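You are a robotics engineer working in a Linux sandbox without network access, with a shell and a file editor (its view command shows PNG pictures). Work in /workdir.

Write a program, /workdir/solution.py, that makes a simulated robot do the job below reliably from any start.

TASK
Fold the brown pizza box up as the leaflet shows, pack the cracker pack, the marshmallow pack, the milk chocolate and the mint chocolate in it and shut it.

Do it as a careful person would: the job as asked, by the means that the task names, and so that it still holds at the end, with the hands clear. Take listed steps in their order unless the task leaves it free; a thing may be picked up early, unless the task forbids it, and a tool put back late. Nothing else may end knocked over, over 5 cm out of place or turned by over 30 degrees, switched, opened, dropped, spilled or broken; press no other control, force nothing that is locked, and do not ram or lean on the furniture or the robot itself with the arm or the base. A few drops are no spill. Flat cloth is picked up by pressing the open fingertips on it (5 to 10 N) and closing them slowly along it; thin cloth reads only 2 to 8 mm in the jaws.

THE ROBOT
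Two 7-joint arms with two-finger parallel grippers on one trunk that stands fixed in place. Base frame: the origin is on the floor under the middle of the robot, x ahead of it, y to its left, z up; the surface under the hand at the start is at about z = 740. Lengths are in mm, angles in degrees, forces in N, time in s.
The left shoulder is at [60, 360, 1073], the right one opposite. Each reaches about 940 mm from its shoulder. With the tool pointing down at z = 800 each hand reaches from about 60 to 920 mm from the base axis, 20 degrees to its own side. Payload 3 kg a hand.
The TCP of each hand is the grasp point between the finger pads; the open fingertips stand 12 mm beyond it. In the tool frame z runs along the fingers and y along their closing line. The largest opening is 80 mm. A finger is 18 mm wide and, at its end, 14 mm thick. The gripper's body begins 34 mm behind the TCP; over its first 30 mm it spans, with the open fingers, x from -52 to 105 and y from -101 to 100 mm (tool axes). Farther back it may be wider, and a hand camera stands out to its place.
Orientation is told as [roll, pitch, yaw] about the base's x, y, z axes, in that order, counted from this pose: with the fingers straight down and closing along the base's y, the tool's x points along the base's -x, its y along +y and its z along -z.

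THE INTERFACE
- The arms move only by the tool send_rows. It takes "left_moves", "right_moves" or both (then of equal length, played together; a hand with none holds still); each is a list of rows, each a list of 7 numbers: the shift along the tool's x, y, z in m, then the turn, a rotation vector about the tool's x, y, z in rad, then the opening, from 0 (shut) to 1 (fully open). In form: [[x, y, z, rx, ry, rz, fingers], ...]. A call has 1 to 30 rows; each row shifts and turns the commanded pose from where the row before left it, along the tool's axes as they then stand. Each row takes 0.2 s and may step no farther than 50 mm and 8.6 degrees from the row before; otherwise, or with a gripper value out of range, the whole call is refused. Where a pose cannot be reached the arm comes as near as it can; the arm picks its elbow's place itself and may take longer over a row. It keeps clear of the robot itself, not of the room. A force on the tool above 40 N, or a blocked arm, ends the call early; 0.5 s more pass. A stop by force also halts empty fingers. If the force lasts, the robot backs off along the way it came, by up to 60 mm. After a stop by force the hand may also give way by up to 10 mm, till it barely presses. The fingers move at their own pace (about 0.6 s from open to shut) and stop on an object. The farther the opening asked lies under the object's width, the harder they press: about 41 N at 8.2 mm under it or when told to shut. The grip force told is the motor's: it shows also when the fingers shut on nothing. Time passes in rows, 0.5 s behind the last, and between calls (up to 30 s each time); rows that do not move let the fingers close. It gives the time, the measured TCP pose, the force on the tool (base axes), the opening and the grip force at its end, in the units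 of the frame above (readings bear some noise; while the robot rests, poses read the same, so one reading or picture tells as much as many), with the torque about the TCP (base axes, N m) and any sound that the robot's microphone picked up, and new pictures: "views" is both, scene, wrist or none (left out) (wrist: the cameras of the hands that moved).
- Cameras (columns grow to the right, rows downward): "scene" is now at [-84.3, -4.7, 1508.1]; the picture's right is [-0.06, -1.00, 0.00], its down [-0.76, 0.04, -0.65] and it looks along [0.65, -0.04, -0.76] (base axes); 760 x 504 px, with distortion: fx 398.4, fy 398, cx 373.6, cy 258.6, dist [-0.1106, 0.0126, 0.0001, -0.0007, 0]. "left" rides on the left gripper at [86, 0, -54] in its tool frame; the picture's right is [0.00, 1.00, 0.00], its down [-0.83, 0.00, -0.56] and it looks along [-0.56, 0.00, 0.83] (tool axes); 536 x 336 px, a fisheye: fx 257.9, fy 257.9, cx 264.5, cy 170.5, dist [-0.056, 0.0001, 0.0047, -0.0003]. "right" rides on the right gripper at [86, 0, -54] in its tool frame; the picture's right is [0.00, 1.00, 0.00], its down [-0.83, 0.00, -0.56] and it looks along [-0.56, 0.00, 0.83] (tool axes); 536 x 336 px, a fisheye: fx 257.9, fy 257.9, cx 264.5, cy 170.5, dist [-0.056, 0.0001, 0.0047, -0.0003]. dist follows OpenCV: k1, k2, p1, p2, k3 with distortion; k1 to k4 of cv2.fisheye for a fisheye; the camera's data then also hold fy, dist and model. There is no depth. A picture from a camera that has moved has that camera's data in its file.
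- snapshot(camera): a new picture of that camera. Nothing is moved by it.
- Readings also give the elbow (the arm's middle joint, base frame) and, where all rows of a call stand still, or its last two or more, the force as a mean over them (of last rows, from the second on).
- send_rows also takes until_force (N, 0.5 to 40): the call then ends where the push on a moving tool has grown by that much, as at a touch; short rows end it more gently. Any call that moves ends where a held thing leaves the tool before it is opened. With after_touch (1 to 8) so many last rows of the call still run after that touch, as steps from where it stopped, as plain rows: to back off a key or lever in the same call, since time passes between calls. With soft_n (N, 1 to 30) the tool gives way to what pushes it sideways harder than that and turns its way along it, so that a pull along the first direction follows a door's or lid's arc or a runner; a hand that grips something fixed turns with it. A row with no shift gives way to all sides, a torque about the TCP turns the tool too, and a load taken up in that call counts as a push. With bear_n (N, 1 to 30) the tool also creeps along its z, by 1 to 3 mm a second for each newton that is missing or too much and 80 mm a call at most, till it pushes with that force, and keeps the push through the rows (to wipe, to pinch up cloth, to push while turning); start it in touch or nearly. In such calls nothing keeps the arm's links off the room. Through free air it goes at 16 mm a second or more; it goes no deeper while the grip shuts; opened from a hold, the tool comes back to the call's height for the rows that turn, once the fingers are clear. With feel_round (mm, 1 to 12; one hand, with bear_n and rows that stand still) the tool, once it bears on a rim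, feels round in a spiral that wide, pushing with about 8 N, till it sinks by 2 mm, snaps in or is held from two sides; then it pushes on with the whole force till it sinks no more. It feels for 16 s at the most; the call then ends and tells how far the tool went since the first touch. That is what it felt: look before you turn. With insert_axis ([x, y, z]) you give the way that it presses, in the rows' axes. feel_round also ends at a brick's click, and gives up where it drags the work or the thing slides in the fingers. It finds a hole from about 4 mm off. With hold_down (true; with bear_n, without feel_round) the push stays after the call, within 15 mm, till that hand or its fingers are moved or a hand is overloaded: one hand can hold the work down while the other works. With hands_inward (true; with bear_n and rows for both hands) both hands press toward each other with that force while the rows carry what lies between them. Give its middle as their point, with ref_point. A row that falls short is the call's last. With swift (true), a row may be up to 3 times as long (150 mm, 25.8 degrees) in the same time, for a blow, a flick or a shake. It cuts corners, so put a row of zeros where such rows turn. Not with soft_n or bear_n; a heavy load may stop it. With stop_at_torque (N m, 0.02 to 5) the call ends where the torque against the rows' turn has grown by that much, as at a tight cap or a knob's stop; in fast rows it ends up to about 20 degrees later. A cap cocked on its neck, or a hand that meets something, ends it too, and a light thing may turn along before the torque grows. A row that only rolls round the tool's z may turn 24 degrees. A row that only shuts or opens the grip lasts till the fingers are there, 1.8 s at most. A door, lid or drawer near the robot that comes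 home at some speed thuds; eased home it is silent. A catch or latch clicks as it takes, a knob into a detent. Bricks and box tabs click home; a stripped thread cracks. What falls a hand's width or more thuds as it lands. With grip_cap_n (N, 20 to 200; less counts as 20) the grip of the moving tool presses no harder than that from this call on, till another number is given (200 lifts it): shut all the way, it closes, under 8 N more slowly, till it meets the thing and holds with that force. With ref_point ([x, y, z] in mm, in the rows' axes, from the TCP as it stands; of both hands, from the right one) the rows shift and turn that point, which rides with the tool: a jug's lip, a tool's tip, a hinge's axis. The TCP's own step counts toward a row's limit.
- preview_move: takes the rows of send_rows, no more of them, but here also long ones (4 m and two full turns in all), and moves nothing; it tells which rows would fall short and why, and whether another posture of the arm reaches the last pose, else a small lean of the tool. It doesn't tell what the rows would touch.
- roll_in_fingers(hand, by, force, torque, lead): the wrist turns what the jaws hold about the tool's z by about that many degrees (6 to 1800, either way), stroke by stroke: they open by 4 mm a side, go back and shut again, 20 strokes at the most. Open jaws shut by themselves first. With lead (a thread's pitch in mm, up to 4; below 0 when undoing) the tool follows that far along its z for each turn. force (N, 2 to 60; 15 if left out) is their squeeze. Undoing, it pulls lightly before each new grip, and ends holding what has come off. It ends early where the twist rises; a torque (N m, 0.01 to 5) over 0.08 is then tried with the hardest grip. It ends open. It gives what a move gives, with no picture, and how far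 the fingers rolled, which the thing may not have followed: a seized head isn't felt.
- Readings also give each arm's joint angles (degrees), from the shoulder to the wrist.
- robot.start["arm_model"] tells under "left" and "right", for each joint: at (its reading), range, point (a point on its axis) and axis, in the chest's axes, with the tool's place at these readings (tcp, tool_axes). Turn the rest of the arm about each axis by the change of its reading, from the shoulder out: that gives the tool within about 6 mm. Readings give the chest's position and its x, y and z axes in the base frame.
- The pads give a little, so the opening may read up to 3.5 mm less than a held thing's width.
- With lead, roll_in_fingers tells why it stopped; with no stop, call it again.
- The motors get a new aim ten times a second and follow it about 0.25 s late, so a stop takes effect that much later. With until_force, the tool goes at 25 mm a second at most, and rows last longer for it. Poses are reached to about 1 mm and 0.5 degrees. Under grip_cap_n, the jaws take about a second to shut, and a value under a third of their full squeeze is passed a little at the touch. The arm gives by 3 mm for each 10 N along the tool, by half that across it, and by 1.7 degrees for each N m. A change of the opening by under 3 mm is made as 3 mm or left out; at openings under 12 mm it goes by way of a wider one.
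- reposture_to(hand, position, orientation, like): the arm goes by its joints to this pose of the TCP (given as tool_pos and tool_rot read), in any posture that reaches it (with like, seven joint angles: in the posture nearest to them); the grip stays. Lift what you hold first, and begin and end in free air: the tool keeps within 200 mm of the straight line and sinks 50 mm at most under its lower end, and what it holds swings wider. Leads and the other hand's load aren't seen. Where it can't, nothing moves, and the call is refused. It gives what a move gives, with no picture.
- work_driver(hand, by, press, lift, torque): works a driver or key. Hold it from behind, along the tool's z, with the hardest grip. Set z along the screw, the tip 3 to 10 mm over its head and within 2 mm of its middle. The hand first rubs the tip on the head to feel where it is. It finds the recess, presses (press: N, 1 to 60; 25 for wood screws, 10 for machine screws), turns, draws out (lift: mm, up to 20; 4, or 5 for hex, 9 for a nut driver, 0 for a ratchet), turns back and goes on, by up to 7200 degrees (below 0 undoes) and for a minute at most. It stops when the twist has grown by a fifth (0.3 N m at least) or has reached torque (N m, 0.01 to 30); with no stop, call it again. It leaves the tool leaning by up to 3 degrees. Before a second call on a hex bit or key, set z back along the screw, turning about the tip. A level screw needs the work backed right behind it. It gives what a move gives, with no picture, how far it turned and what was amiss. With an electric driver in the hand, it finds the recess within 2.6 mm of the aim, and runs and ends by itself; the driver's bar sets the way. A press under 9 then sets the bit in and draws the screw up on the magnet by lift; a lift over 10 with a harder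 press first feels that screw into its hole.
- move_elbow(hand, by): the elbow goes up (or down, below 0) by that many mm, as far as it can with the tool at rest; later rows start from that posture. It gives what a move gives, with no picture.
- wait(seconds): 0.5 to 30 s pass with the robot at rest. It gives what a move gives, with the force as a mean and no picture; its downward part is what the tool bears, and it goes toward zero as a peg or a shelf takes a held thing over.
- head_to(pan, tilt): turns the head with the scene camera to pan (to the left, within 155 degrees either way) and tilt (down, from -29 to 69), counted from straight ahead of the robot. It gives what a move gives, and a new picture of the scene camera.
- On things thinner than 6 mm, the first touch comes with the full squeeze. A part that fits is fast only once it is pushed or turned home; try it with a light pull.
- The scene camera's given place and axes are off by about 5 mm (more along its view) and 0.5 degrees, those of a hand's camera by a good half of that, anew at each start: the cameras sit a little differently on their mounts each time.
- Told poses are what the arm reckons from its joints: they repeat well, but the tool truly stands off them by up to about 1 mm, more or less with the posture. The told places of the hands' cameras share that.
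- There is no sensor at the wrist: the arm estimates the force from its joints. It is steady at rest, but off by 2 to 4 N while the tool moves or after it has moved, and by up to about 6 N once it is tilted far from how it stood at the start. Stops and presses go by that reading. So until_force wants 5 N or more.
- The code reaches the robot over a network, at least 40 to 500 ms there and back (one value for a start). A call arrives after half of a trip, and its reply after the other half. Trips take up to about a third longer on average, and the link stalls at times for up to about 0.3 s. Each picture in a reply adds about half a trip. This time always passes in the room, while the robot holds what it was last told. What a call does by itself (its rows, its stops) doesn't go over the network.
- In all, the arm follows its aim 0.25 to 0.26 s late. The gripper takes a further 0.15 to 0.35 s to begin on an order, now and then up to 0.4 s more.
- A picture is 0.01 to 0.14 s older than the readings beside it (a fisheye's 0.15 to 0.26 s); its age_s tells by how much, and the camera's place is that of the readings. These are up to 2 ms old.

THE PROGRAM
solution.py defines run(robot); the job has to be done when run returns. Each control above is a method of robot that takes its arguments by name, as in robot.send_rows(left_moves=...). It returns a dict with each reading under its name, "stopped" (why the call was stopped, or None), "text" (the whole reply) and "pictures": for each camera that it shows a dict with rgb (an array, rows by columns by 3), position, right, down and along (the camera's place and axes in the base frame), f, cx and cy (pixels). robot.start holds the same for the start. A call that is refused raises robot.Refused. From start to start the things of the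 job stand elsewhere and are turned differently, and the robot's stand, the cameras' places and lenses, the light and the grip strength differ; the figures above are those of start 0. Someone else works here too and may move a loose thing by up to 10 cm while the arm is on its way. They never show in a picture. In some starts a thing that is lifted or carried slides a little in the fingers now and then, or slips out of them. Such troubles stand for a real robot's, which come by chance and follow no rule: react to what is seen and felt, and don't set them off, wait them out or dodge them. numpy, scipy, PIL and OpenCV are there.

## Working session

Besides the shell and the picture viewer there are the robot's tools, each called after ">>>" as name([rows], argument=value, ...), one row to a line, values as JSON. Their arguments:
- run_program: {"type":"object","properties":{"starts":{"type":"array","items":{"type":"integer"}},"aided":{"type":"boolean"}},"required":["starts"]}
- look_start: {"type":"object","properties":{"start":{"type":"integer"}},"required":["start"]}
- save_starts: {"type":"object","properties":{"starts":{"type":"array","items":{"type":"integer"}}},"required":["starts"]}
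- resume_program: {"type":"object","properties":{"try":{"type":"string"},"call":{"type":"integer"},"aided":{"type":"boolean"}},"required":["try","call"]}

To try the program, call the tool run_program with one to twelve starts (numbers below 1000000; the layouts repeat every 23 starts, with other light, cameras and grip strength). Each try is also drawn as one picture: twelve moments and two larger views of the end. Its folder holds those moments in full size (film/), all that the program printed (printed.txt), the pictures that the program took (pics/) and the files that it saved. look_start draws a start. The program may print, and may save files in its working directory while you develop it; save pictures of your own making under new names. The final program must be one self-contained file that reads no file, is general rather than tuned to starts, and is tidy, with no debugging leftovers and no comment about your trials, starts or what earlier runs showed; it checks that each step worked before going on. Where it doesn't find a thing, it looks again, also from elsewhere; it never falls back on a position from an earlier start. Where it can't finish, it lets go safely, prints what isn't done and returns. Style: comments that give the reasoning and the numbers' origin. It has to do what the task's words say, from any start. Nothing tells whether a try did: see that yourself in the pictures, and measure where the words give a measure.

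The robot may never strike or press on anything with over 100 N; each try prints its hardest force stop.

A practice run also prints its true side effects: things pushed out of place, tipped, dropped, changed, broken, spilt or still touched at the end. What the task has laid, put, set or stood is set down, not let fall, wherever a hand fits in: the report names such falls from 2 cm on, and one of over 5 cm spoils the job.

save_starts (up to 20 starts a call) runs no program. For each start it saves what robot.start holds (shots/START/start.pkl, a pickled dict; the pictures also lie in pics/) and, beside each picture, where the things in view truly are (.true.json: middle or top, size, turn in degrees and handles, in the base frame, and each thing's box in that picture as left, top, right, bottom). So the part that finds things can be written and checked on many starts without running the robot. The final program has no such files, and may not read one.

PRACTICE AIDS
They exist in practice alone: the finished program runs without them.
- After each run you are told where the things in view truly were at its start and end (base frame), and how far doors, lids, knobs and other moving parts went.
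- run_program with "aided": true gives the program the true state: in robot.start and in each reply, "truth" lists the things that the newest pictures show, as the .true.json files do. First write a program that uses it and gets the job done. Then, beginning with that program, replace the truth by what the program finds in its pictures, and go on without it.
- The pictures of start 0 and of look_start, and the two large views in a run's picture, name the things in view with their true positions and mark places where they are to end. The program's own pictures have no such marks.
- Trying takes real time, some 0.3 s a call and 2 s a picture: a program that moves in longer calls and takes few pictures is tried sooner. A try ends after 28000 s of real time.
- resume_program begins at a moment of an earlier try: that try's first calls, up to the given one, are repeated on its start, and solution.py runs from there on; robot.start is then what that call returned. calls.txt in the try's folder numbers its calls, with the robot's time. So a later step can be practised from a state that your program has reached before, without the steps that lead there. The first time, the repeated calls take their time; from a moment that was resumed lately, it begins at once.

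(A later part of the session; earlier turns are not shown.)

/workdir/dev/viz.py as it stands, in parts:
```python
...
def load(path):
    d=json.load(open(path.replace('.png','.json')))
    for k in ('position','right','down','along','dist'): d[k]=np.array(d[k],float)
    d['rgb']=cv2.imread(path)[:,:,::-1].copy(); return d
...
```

View /workdir/runs/041_start17/film.png

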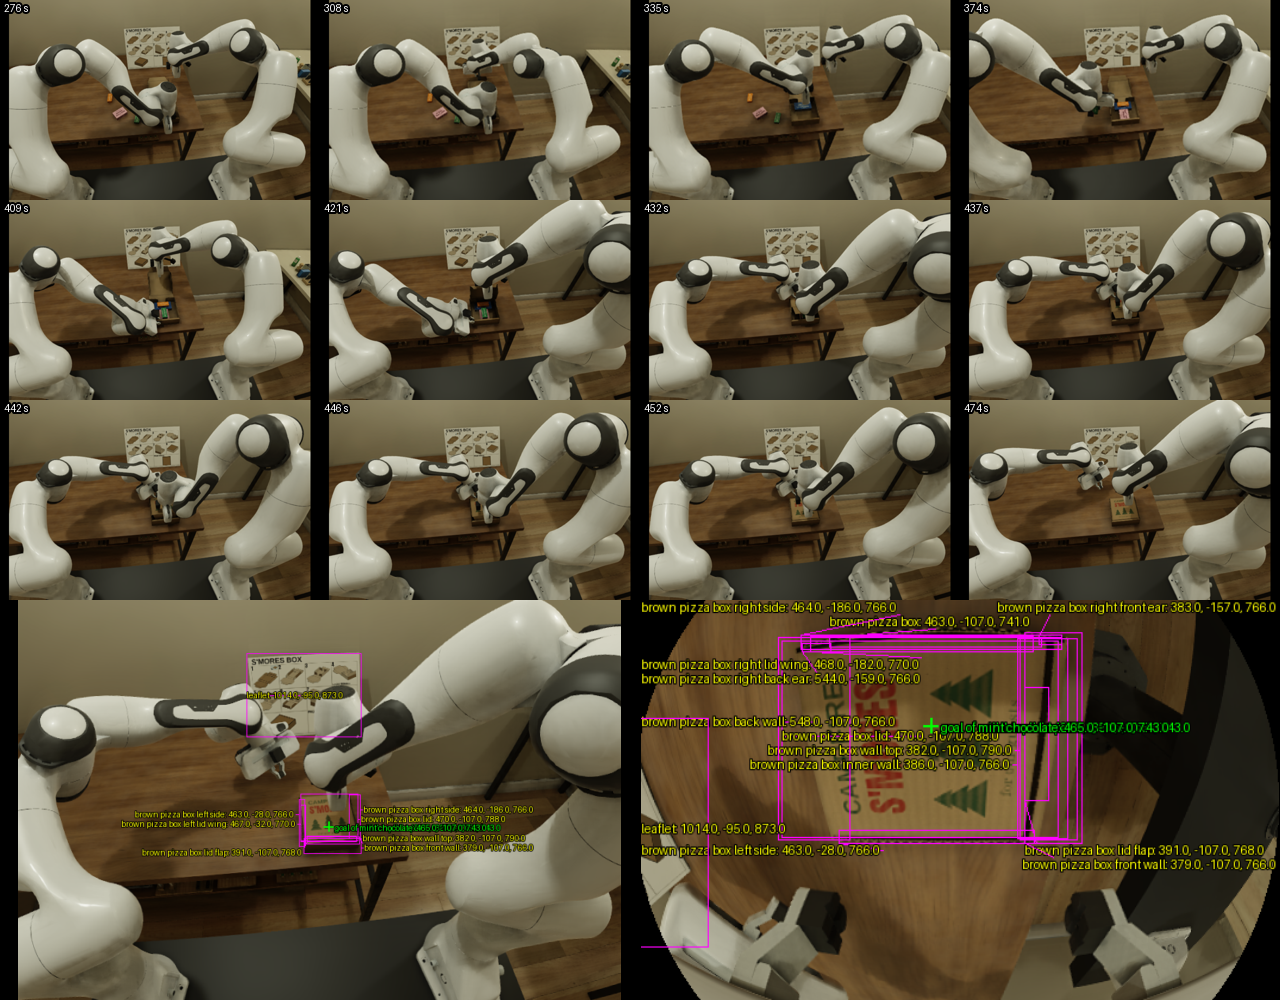

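```bash
cd /workdir
head -14 runs/041*/printed.txt | cut -c1-150
```

```text
[ 466.8 -106.   740. ] -89.82979155167169
   grip cracker pack 53.9 21.7
put cracker pack t334 [-2, 1, 1] [0, 0, -1]  
   grip marshmallow pack 50.8 21.9
put marshmallow pack t349 [-2, -1, 2] [0, -1, -1]  
   grip milk chocolate 29.3 21.5
put milk chocolate t365 [-1, 1, 1] [-1, -1, -1]  
   grip mint chocolate 29.3 21.5
put mint chocolate t379 [-1, -1, 1] [0, 0, -1]  
clamp 9.5 t388 [-1, -1, 1] [0, 0, -1] FW=90 IW=95 LBE=87 LFE=90 LS=89 RBE=84 RLW=90 RS=89 WT=86 ([0, 0, 0], 0, 0)
pinch 2.6 t394 [0, -1, 0] [-1, 1, 2] FW=90 LBE=87 LFE=90 LLW=87 LS=89 LF=89 RLW=90 RS=89 WT=86 ([0, 0, 0], 0, 0)
(92, 0, 47) t402 [-1, -2, 1] [0, 0, -1] FW=90 IW=95 LFE=90 LLW=87 LS=89 LID=10 LF=45 RLW=90 RS=89 WT=86 ([1, 0, 0], 0, 1)
rest t409 [-1, -1, 3] [-1, 1, -1] FW=90 IW=95 LFE=90 LLW=87 LS=89 LF=50 RFE=90 RLW=90 WT=86 ([0, 0, 0], 0, 0)
press t414 [-2, 0, 15] [0, 0, 0] FW=90 IW=94 LFE=90 LLW=87 LS=89 LF=50 RFE=90 RLW=90 WT=85 ([0, 0, 0], 0, 0)
```

>>> save_starts(starts=[23,24,25,26,27,28,29,30,31,32,33,34,35,36,37,38,39,40,41,42])

```text
shots/23: start.pkl, pics/000_scene.true.json, pics/000_right.true.json, pics/000_left.true.json
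shots/24: start.pkl, pics/000_scene.true.json, pics/000_right.true.json, pics/000_left.true.json
shots/25: start.pkl, pics/000_scene.true.json, pics/000_right.true.json, pics/000_left.true.json
shots/26: start.pkl, pics/000_scene.true.json, pics/000_right.true.json, pics/000_left.true.json
shots/27: start.pkl, pics/000_scene.true.json, pics/000_right.true.json, pics/000_left.true.json
shots/28: start.pkl, pics/000_scene.true.json, pics/000_right.true.json, pics/000_left.true.json
shots/29: start.pkl, pics/000_scene.true.json, pics/000_right.true.json, pics/000_left.true.json
shots/30: start.pkl, pics/000_scene.true.json, pics/000_right.true.json, pics/000_left.true.json
shots/31: start.pkl, pics/000_scene.true.json, pics/000_right.true.json, pics/000_left.true.json
shots/32: start.pkl, pics/000_scene.true.json, pics/000_right.true.json, pics/000_left.true.json
shots/33: start.pkl, pics/000_scene.true.json, pics/000_right.true.json, pics/000_left.true.json
shots/34: start.pkl, pics/000_scene.true.json, pics/000_right.true.json, pics/000_left.true.json
shots/35: start.pkl, pics/000_scene.true.json, pics/000_right.true.json, pics/000_left.true.json
shots/36: start.pkl, pics/000_scene.true.json, pics/000_right.true.json, pics/000_left.true.json
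shots/37: start.pkl, pics/000_scene.true.json, pics/000_right.true.json, pics/000_left.true.json
shots/38: start.pkl, pics/000_scene.true.json, pics/000_right.true.json, pics/000_left.true.json
shots/39: start.pkl, pics/000_scene.true.json, pics/000_right.true.json, pics/000_left.true.json
shots/40: start.pkl, pics/000_scene.true.json, pics/000_right.true.json, pics/000_left.true.json
shots/41: start.pkl, pics/000_scene.true.json, pics/000_right.true.json, pics/000_left.true.json
shots/42: start.pkl, pics/000_scene.true.json, pics/000_right.true.json, pics/000_left.true.json
```

```bash
cd /workdir; cat dev/viz.py; python3 - <<'E'
import cv2,numpy as np
ims=[]
for n in range(23):
    im=cv2.imread(f'shots/{n}/pics/000_scene.png')[40:440,130:630]; im=cv2.resize(im,None,fx=0.66,fy=0.66,interpolation=cv2.INTER_AREA); cv2.putText(im,str(n),(3,14),0,0.5,(0,255,255),1); ims.append(im)
ims.append(ims[0]*0)
cv2.imwrite('/tmp/a.png',np.vstack([np.hstack(ims[i:i+6]) for i in range(0,24,6)]))
E
```

```text
import json, numpy as np, cv2, math
from scipy.spatial.transform import Rotation as Rot
def load(path):
    d=json.load(open(path.replace('.png','.json')))
    for k in ('position','right','down','along','dist'): d[k]=np.array(d[k],float)
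    d['rgb']=cv2.imread(path)[:,:,::-1].copy(); return d
def project(c,P):
    q=(np.asarray(P,float)-c['position'])@np.array([c['right'],c['down'],c['along']]).T
    k=c['dist']
    if c['model']=='fisheye':
        r=np.hypot(q[...,0],q[...,1])+1e-9; t=np.arctan2(r,q[...,2]); t2=t*t
        s=t*(1+t2*(k[0]+t2*(k[1]+t2*(k[2]+t2*k[3]))))/r
        x,y=q[...,0]*s,q[...,1]*s
    else:
        a,b=q[...,0]/q[...,2],q[...,1]/q[...,2]; r2=a*a+b*b
        s=1+r2*(k[0]+r2*(k[1]+r2*k[4]))
        x=a*s+2*k[2]*a*b+k[3]*(r2+2*a*a); y=b*s+k[2]*(r2+2*b*b)+2*k[3]*a*b
    return np.stack([c['f']*x+c['cx'],c['fy']*y+c['cy']],-1)
def rect(c,o,yaw,xr,yr,z,s=3):
    xs=np.arange(xr[0],xr[1],1/s); ys=np.arange(yr[1],yr[0],-1/s)
    gx,gy=np.meshgrid(xs,ys); a=math.radians(yaw)
    P=np.stack([o[0]+gx*math.cos(a)-gy*math.sin(a),o[1]+gx*math.sin(a)+gy*math.cos(a),np.full_like(gx,z)],-1)
    uv=project(c,P).astype(np.float32)
    return cv2.remap(c['rgb'],uv[...,0],uv[...,1],cv2.INTER_CUBIC)
def grid(im,xr,yr,s,st=20):
    im=im.copy()
    for x in range(int(math.ceil(xr[0]/st)*st),int(xr[1]),st):
        u=int((x-xr[0])*s); cv2.line(im,(u,0),(u,8),(0,255,255),1); cv2.putText(im,str(x),(u-10,20),0,0.35,(0,255,255))
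        for y in range(int(math.ceil(yr[0]/st)*st),int(yr[1]),st):
            v=int((yr[1]-y)*s); cv2.drawMarker(im,(u,v),(0,255,255),cv2.MARKER_CROSS,4)
    for y in range(int(math.ceil(yr[0]/st)*st),int(yr[1]),st):
        v=int((yr[1]-y)*s); cv2.putText(im,str(y),(2,v+4),0,0.35,(0,255,255))
    return im
def save(p,im): cv2.imwrite(p,im[:,:,::-1])
```

View /tmp/a.png

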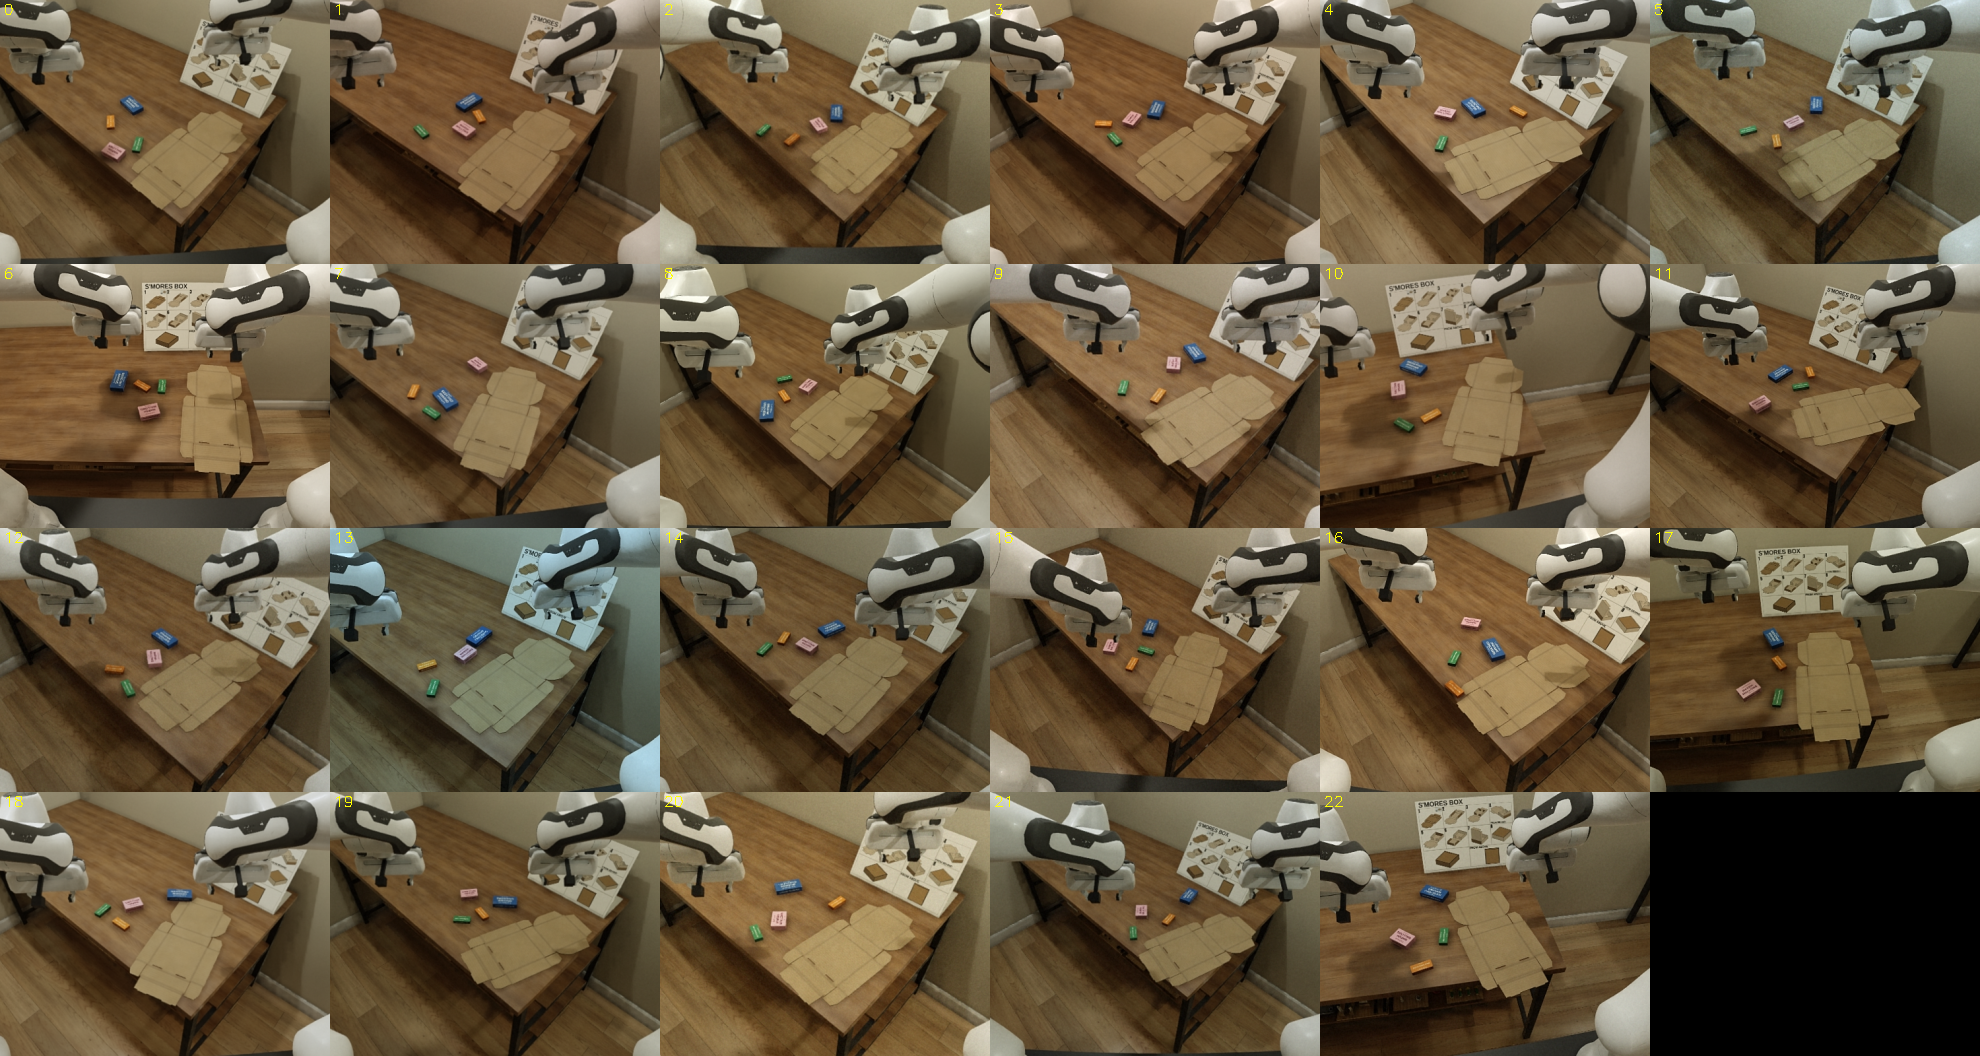

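```bash
cd /workdir; python3 - <<'E'
import json,numpy as np,cv2
for n in list(range(23))+[23,24,40]:
    T={}
    for c in ('scene','left','right'):
        for t in json.load(open(f'shots/{n}/pics/000_{c}.true.json'))['things']: T[t['name']]=t
    b=T['brown pizza box']; a=np.radians(b['yaw']); ex=np.array([np.cos(a),np.sin(a)]); c=np.array(b['centre'][:2])
    L=np.linalg.norm(c-133*ex-[60,360]); R=np.linalg.norm(c+133*ex-[60,-360])
    print(n,b['centre'],b['yaw'],'L',round(L),'R',round(R),[ [int(v) for v in T[k]['centre'][:2]] for k in ('cracker pack','marshmallow pack','milk chocolate','mint chocolate') if k in T], T.get('leaflet',{}).get('centre'))
print(T['leaflet'],T['cracker pack'])
ims=[cv2.imread(f'shots/{n}/pics/000_right.png') for n in (0,4,13,16,17,20,25,31,36)]
cv2.imwrite('/tmp/a.png',np.vstack([np.hstack(ims[i:i+3]) for i in range(0,9,3)]))
E
```

```text
0 [485.0, -107.0, 741.0] -136.0 L 641 R 366 [[808, 79], [543, 141], [708, 164], [578, 51]] [912.0, -374.0, 873.0]
1 [545.0, -161.0, 741.0] -136.0 L 722 R 404 [[886, -49], [721, -16], [793, -81], [739, 145]] None
2 [535.0, -146.0, 741.0] -136.0 L 705 R 398 [[783, -79], [698, 6], [615, 118], [672, 251]] None
3 [552.0, -157.0, 741.0] -140.0 L 734 R 407 [[835, -68], [775, 40], [759, 160], [669, 110]] None
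4 [614.0, -22.0, 741.0] -149.0 L 738 R 516 [[879, 95], [831, 203], [864, -88], [667, 194]] None
5 [541.0, -104.0, 741.0] -148.0 L 712 R 412 [[870, -77], [750, 28], [648, 97], [717, 220]] None
6 [432.0, -208.0, 741.0] -96.0 L 582 R 359 [[654, 169], [488, 40], [623, 72], [622, -9]] None
7 [477.0, -105.0, 741.0] -115.0 L 585 R 385 [[626, 87], [813, -53], [682, 214], [564, 139]] None
8 [574.0, -74.0, 741.0] -132.0 L 690 R 464 [[624, 204], [767, 38], [710, 141], [826, 150]] None
9 [547.0, -148.0, 741.0] -144.0 L 734 R 402 [[915, -170], [836, -78], [663, -15], [708, 114]] None
10 [507.0, -164.0, 741.0] -113.0 L 640 R 402 [[822, 71], [701, 135], [547, 24], [528, 121]] None
11 [598.0, -233.0, 741.0] -173.0 L 884 R 421 [[876, -17], [692, 80], [865, -150], [776, -96]] None
12 [554.0, -113.0, 741.0] -139.0 L 709 R 425 [[813, -21], [694, 20], [639, 167], [547, 111]] None
13 [542.0, -115.0, 741.0] -142.0 L 706 R 411 [[821, -51], [721, 11], [679, 158], [565, 131]] [909.0, -381.0, 873.0]
14 [569.0, -70.0, 741.0] -130.0 L 679 R 463 [[890, -42], [777, 57], [828, 152], [763, 221]] None
15 [518.0, -94.0, 741.0] -110.0 L 601 R 436 [[852, 61], [705, 227], [610, 123], [694, 71]] None
16 [544.0, -37.0, 741.0] -138.0 L 659 R 451 [[735, 48], [882, 154], [528, 164], [675, 189]] None
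17 [447.0, -141.0, 741.0] -92.0 L 537 R 392 [[753, 64], [484, 157], [607, 43], [442, 52]] None
18 [520.0, -98.0, 741.0] -119.0 L 626 R 421 [[846, -132], [788, 68], [681, 112], [764, 191]] None
19 [576.0, -84.0, 741.0] -153.0 L 741 R 452 [[849, -59], [901, 101], [773, 40], [738, 121]] None
20 [515.0, -88.0, 741.0] -141.0 L 667 R 399 [[881, 86], [684, 112], [775, -106], [630, 191]] None
21 [571.0, -134.0, 741.0] -151.0 L 760 R 426 [[923, -175], [798, 60], [748, -65], [663, 90]] None
22 [506.0, -189.0, 741.0] -77.0 L 591 R 478 [[815, 28], [588, 152], [459, 90], [579, 8]] None
23 [485.0, -107.0, 741.0] -136.0 L 641 R 366 [[808, 79], [543, 141], [708, 164], [578, 51]] None
24 [545.0, -161.0, 741.0] -136.0 L 722 R 404 [[886, -49], [721, -16], [793, -81], [739, 145]] None
40 [447.0, -141.0, 741.0] -92.0 L 537 R 392 [[753, 64], [484, 157], [607, 43], [442, 52]] NoneTraceback (most recent call last):
  File "<stdin>", line 9, in <module>
KeyError: 'leaflet'
```

View /tmp/a.png

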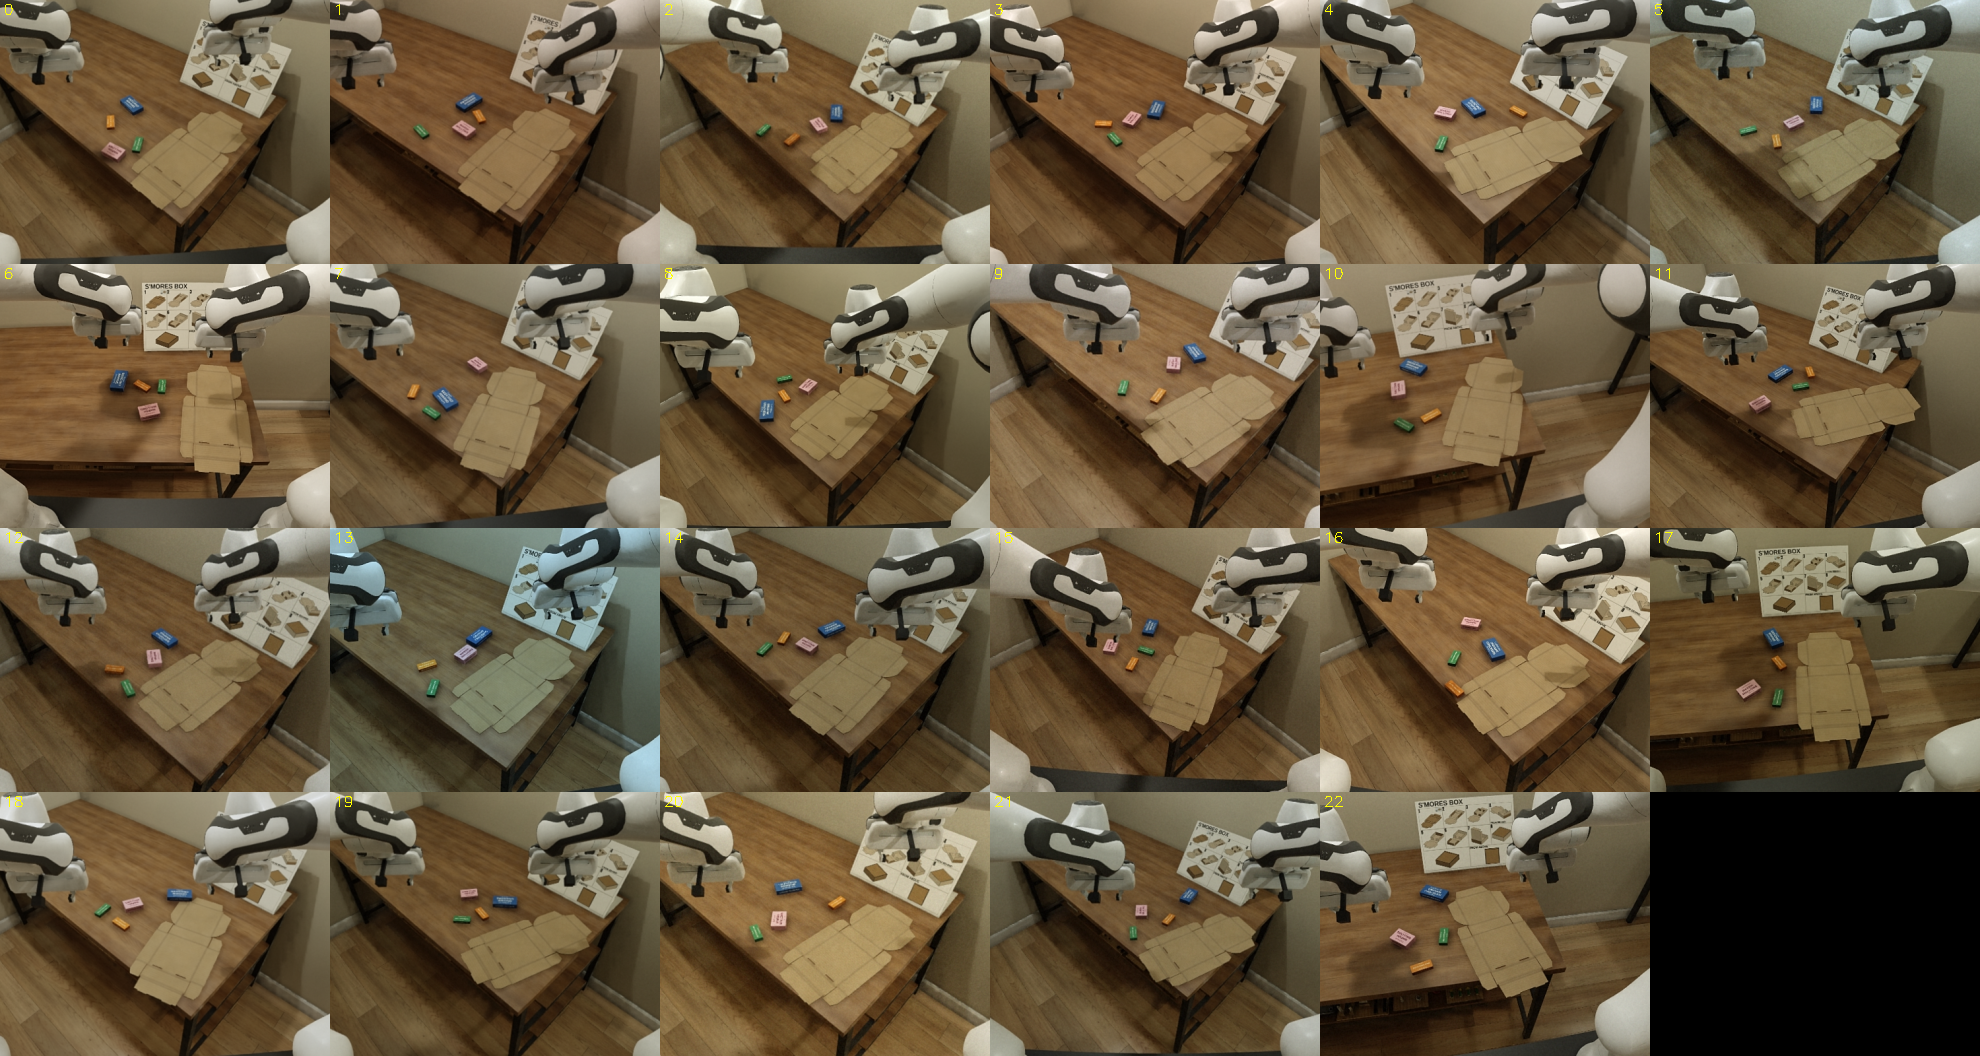

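```bash
cd /workdir; ls; ls dev; cat dev/lib0.py
```

```text
dev
pics
runs
shots
solution.py
start0
dr.py
dry.py
e1.py
e10.py
e11.py
e12.py
e13.py
e14.py
e15.py
e16.py
e17.py
e18.py
e19.py
e2.py
e20.py
e21.py
e22.py
e23.py
e3.py
e4.py
e5.py
e6.py
e7.py
e8.py
e9.py
k1.py
k2.py
k3.py
kin.py
lib0.py
lib1.py
lib2.py
mont.py
top.py
viz.py
import json, math, time
import numpy as np, cv2
from scipy.spatial.transform import Rotation as Rot
from PIL import Image
np.set_printoptions(precision=1, suppress=True, linewidth=160)
R0 = np.diag([-1.0, 1.0, -1.0])
def rot(axis, deg):
    a = np.asarray(axis, float)
    return Rot.from_rotvec(a / np.linalg.norm(a) * math.radians(deg)).as_matrix()
X, Y, Z = np.eye(3)
def rpy2R(r): return Rot.from_euler('xyz', r, degrees=True).as_matrix() @ R0
def R2rpy(R): return Rot.from_matrix(R @ R0.T).as_euler('xyz', degrees=True)
def V(*a): return np.array(a, float)
def unit(v): return np.asarray(v, float) / np.linalg.norm(v)
class Bot:
    def __init__(s, robot):
        s.r = robot; s.last = robot.start; s.p = {}; s.R = {}; s.g = {}
        s.truth = {}
        s.note(robot.start)
        for h in ('left', 'right'):
            s.sync(h); s.g[h] = min(1, s.last[h + '_opening'] / 80)
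    def note(s, rep):
        for t in rep.get('truth', []) or []:
            s.truth[t['name'].replace('brown pizza box ', '')] = t
        if 'left_tool_pos' in rep:
            s.last = rep
            with open('joints.txt', 'a') as f: print(round(rep['time_s']), *[np.round(rep[h + k]).astype(int).tolist() for h in ('left', 'right') for k in ('_tool_pos', '_joint angles')], file=f)
        return rep
    def pos(s, h): return np.array(s.last[h + '_tool_pos'], float)
    def ori(s, h): return rpy2R(s.last[h + '_tool_rot'])
    def force(s, h): return np.array(s.last[h + '_contact_force'], float)
    def sync(s, h): s.p[h] = s.pos(h); s.R[h] = s.ori(h)
    def line(s, h, p=None, R=None, g=None, step=40, turn=8, n=None, start=None):
        p0, Ra, g0 = start or (s.p[h], s.R[h], s.g[h])
        p = p0 if p is None else np.asarray(p, float); R = Ra if R is None else R; g = g0 if g is None else g
        rv = Rot.from_matrix(Ra.T @ R).as_rotvec()
        m = max(1, math.ceil(np.linalg.norm(p - p0) / step), math.ceil(math.degrees(np.linalg.norm(rv)) / turn), n or 1)
        return [(p0 + (p - p0) * k / m, Ra @ Rot.from_rotvec(rv * k / m).as_matrix(), g) for k in range(1, m + 1)]
    def rows(s, h, path):
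        p, R = s.p[h], s.R[h]; out = []
        for q, Q, g in path:
            out.append([*map(float, R.T @ (q - p) / 1000), *map(float, Rot.from_matrix(R.T @ Q).as_rotvec()), float(np.clip(g, 0, 1))])
            p, R = q, Q
        return out
    def play(s, paths, **kw):
        n = max(len(v) for v in paths.values())
        paths = {h: list(v) + [v[-1]] * (n - len(v)) for h, v in paths.items()}
        views = kw.pop('views', None)
        for i in range(0, n, 30):
            args = {h + '_moves': s.rows(h, v[i:i + 30]) for h, v in paths.items()}
            if views and i + 30 >= n: args['views'] = views
            rep = s.note(s.r.send_rows(**args, **kw))
            for h, v in paths.items():
                s.p[h], s.R[h], s.g[h] = v[i:i + 30][-1]
            if rep['stopped']:
                print('   STOP', rep['stopped'].replace('the readings are from after the stop','').replace('the force on the tool','F')[11:200], rep['text'] if 'right hand' in rep['stopped'] and 'right' not in paths else '')
                for h in paths: s.sync(h)
                break
            off = max(np.linalg.norm(s.pos(h) - s.p[h]) for h in paths)
            if 'short' in rep['text'] or 'now the measured' in rep['text']:
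                print('   SHORT', round(off), [l[:230] for l in rep['text'].split('\n') if 'short' in l or 'measured' in l])
                for h in paths: s.sync(h)
        return rep
    def go(s, h, p=None, R=None, g=None, step=40, turn=8, n=None, **kw):
        return s.play({h: s.line(h, p, R, g, step, turn, n)}, **kw)
    def snap(s, cam): return s.note(s.r.snapshot(camera=cam))['pictures'][cam]
CAM_P = V(86, 0, -54)
CAM_R = np.array([[0, 1, 0], [-0.8263, 0, -0.5632], [-0.5632, 0, 0.8263]]).T
def cam_pose(c, along, down):
    a = unit(along); d = unit(down - a * (a @ down)); r = np.cross(d, a)
    R = np.array([r, d, a]).T @ CAM_R.T
    u, _, vt = np.linalg.svd(R); R = u @ vt
    return c - R @ CAM_P, R
def tool(z, x):
    z = unit(z); x = unit(x - z * (z @ x)); return np.array([x, np.cross(z, x), z]).T
def angles(b, *cams):
    b.truth = {}
    for c in cams or ('scene',): b.snap(c)
    out = {k: v['now'] for k, v in b.truth.items() if 'now' in v and abs(v['now']) > 0.5}
    bx = b.truth.get('brown pizza box')
    print('    T', round(b.last['time_s']), out, bx and (bx['centre'], bx['yaw'], bx['tilt']))
def touch(b, h, depth=15, f=6):
    rep = b.go(h, b.p[h] - Z * depth, step=2, until_force=f)
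    print('   touch', h, b.pos(h), b.force(h), bool(rep['stopped']))
    return rep
```

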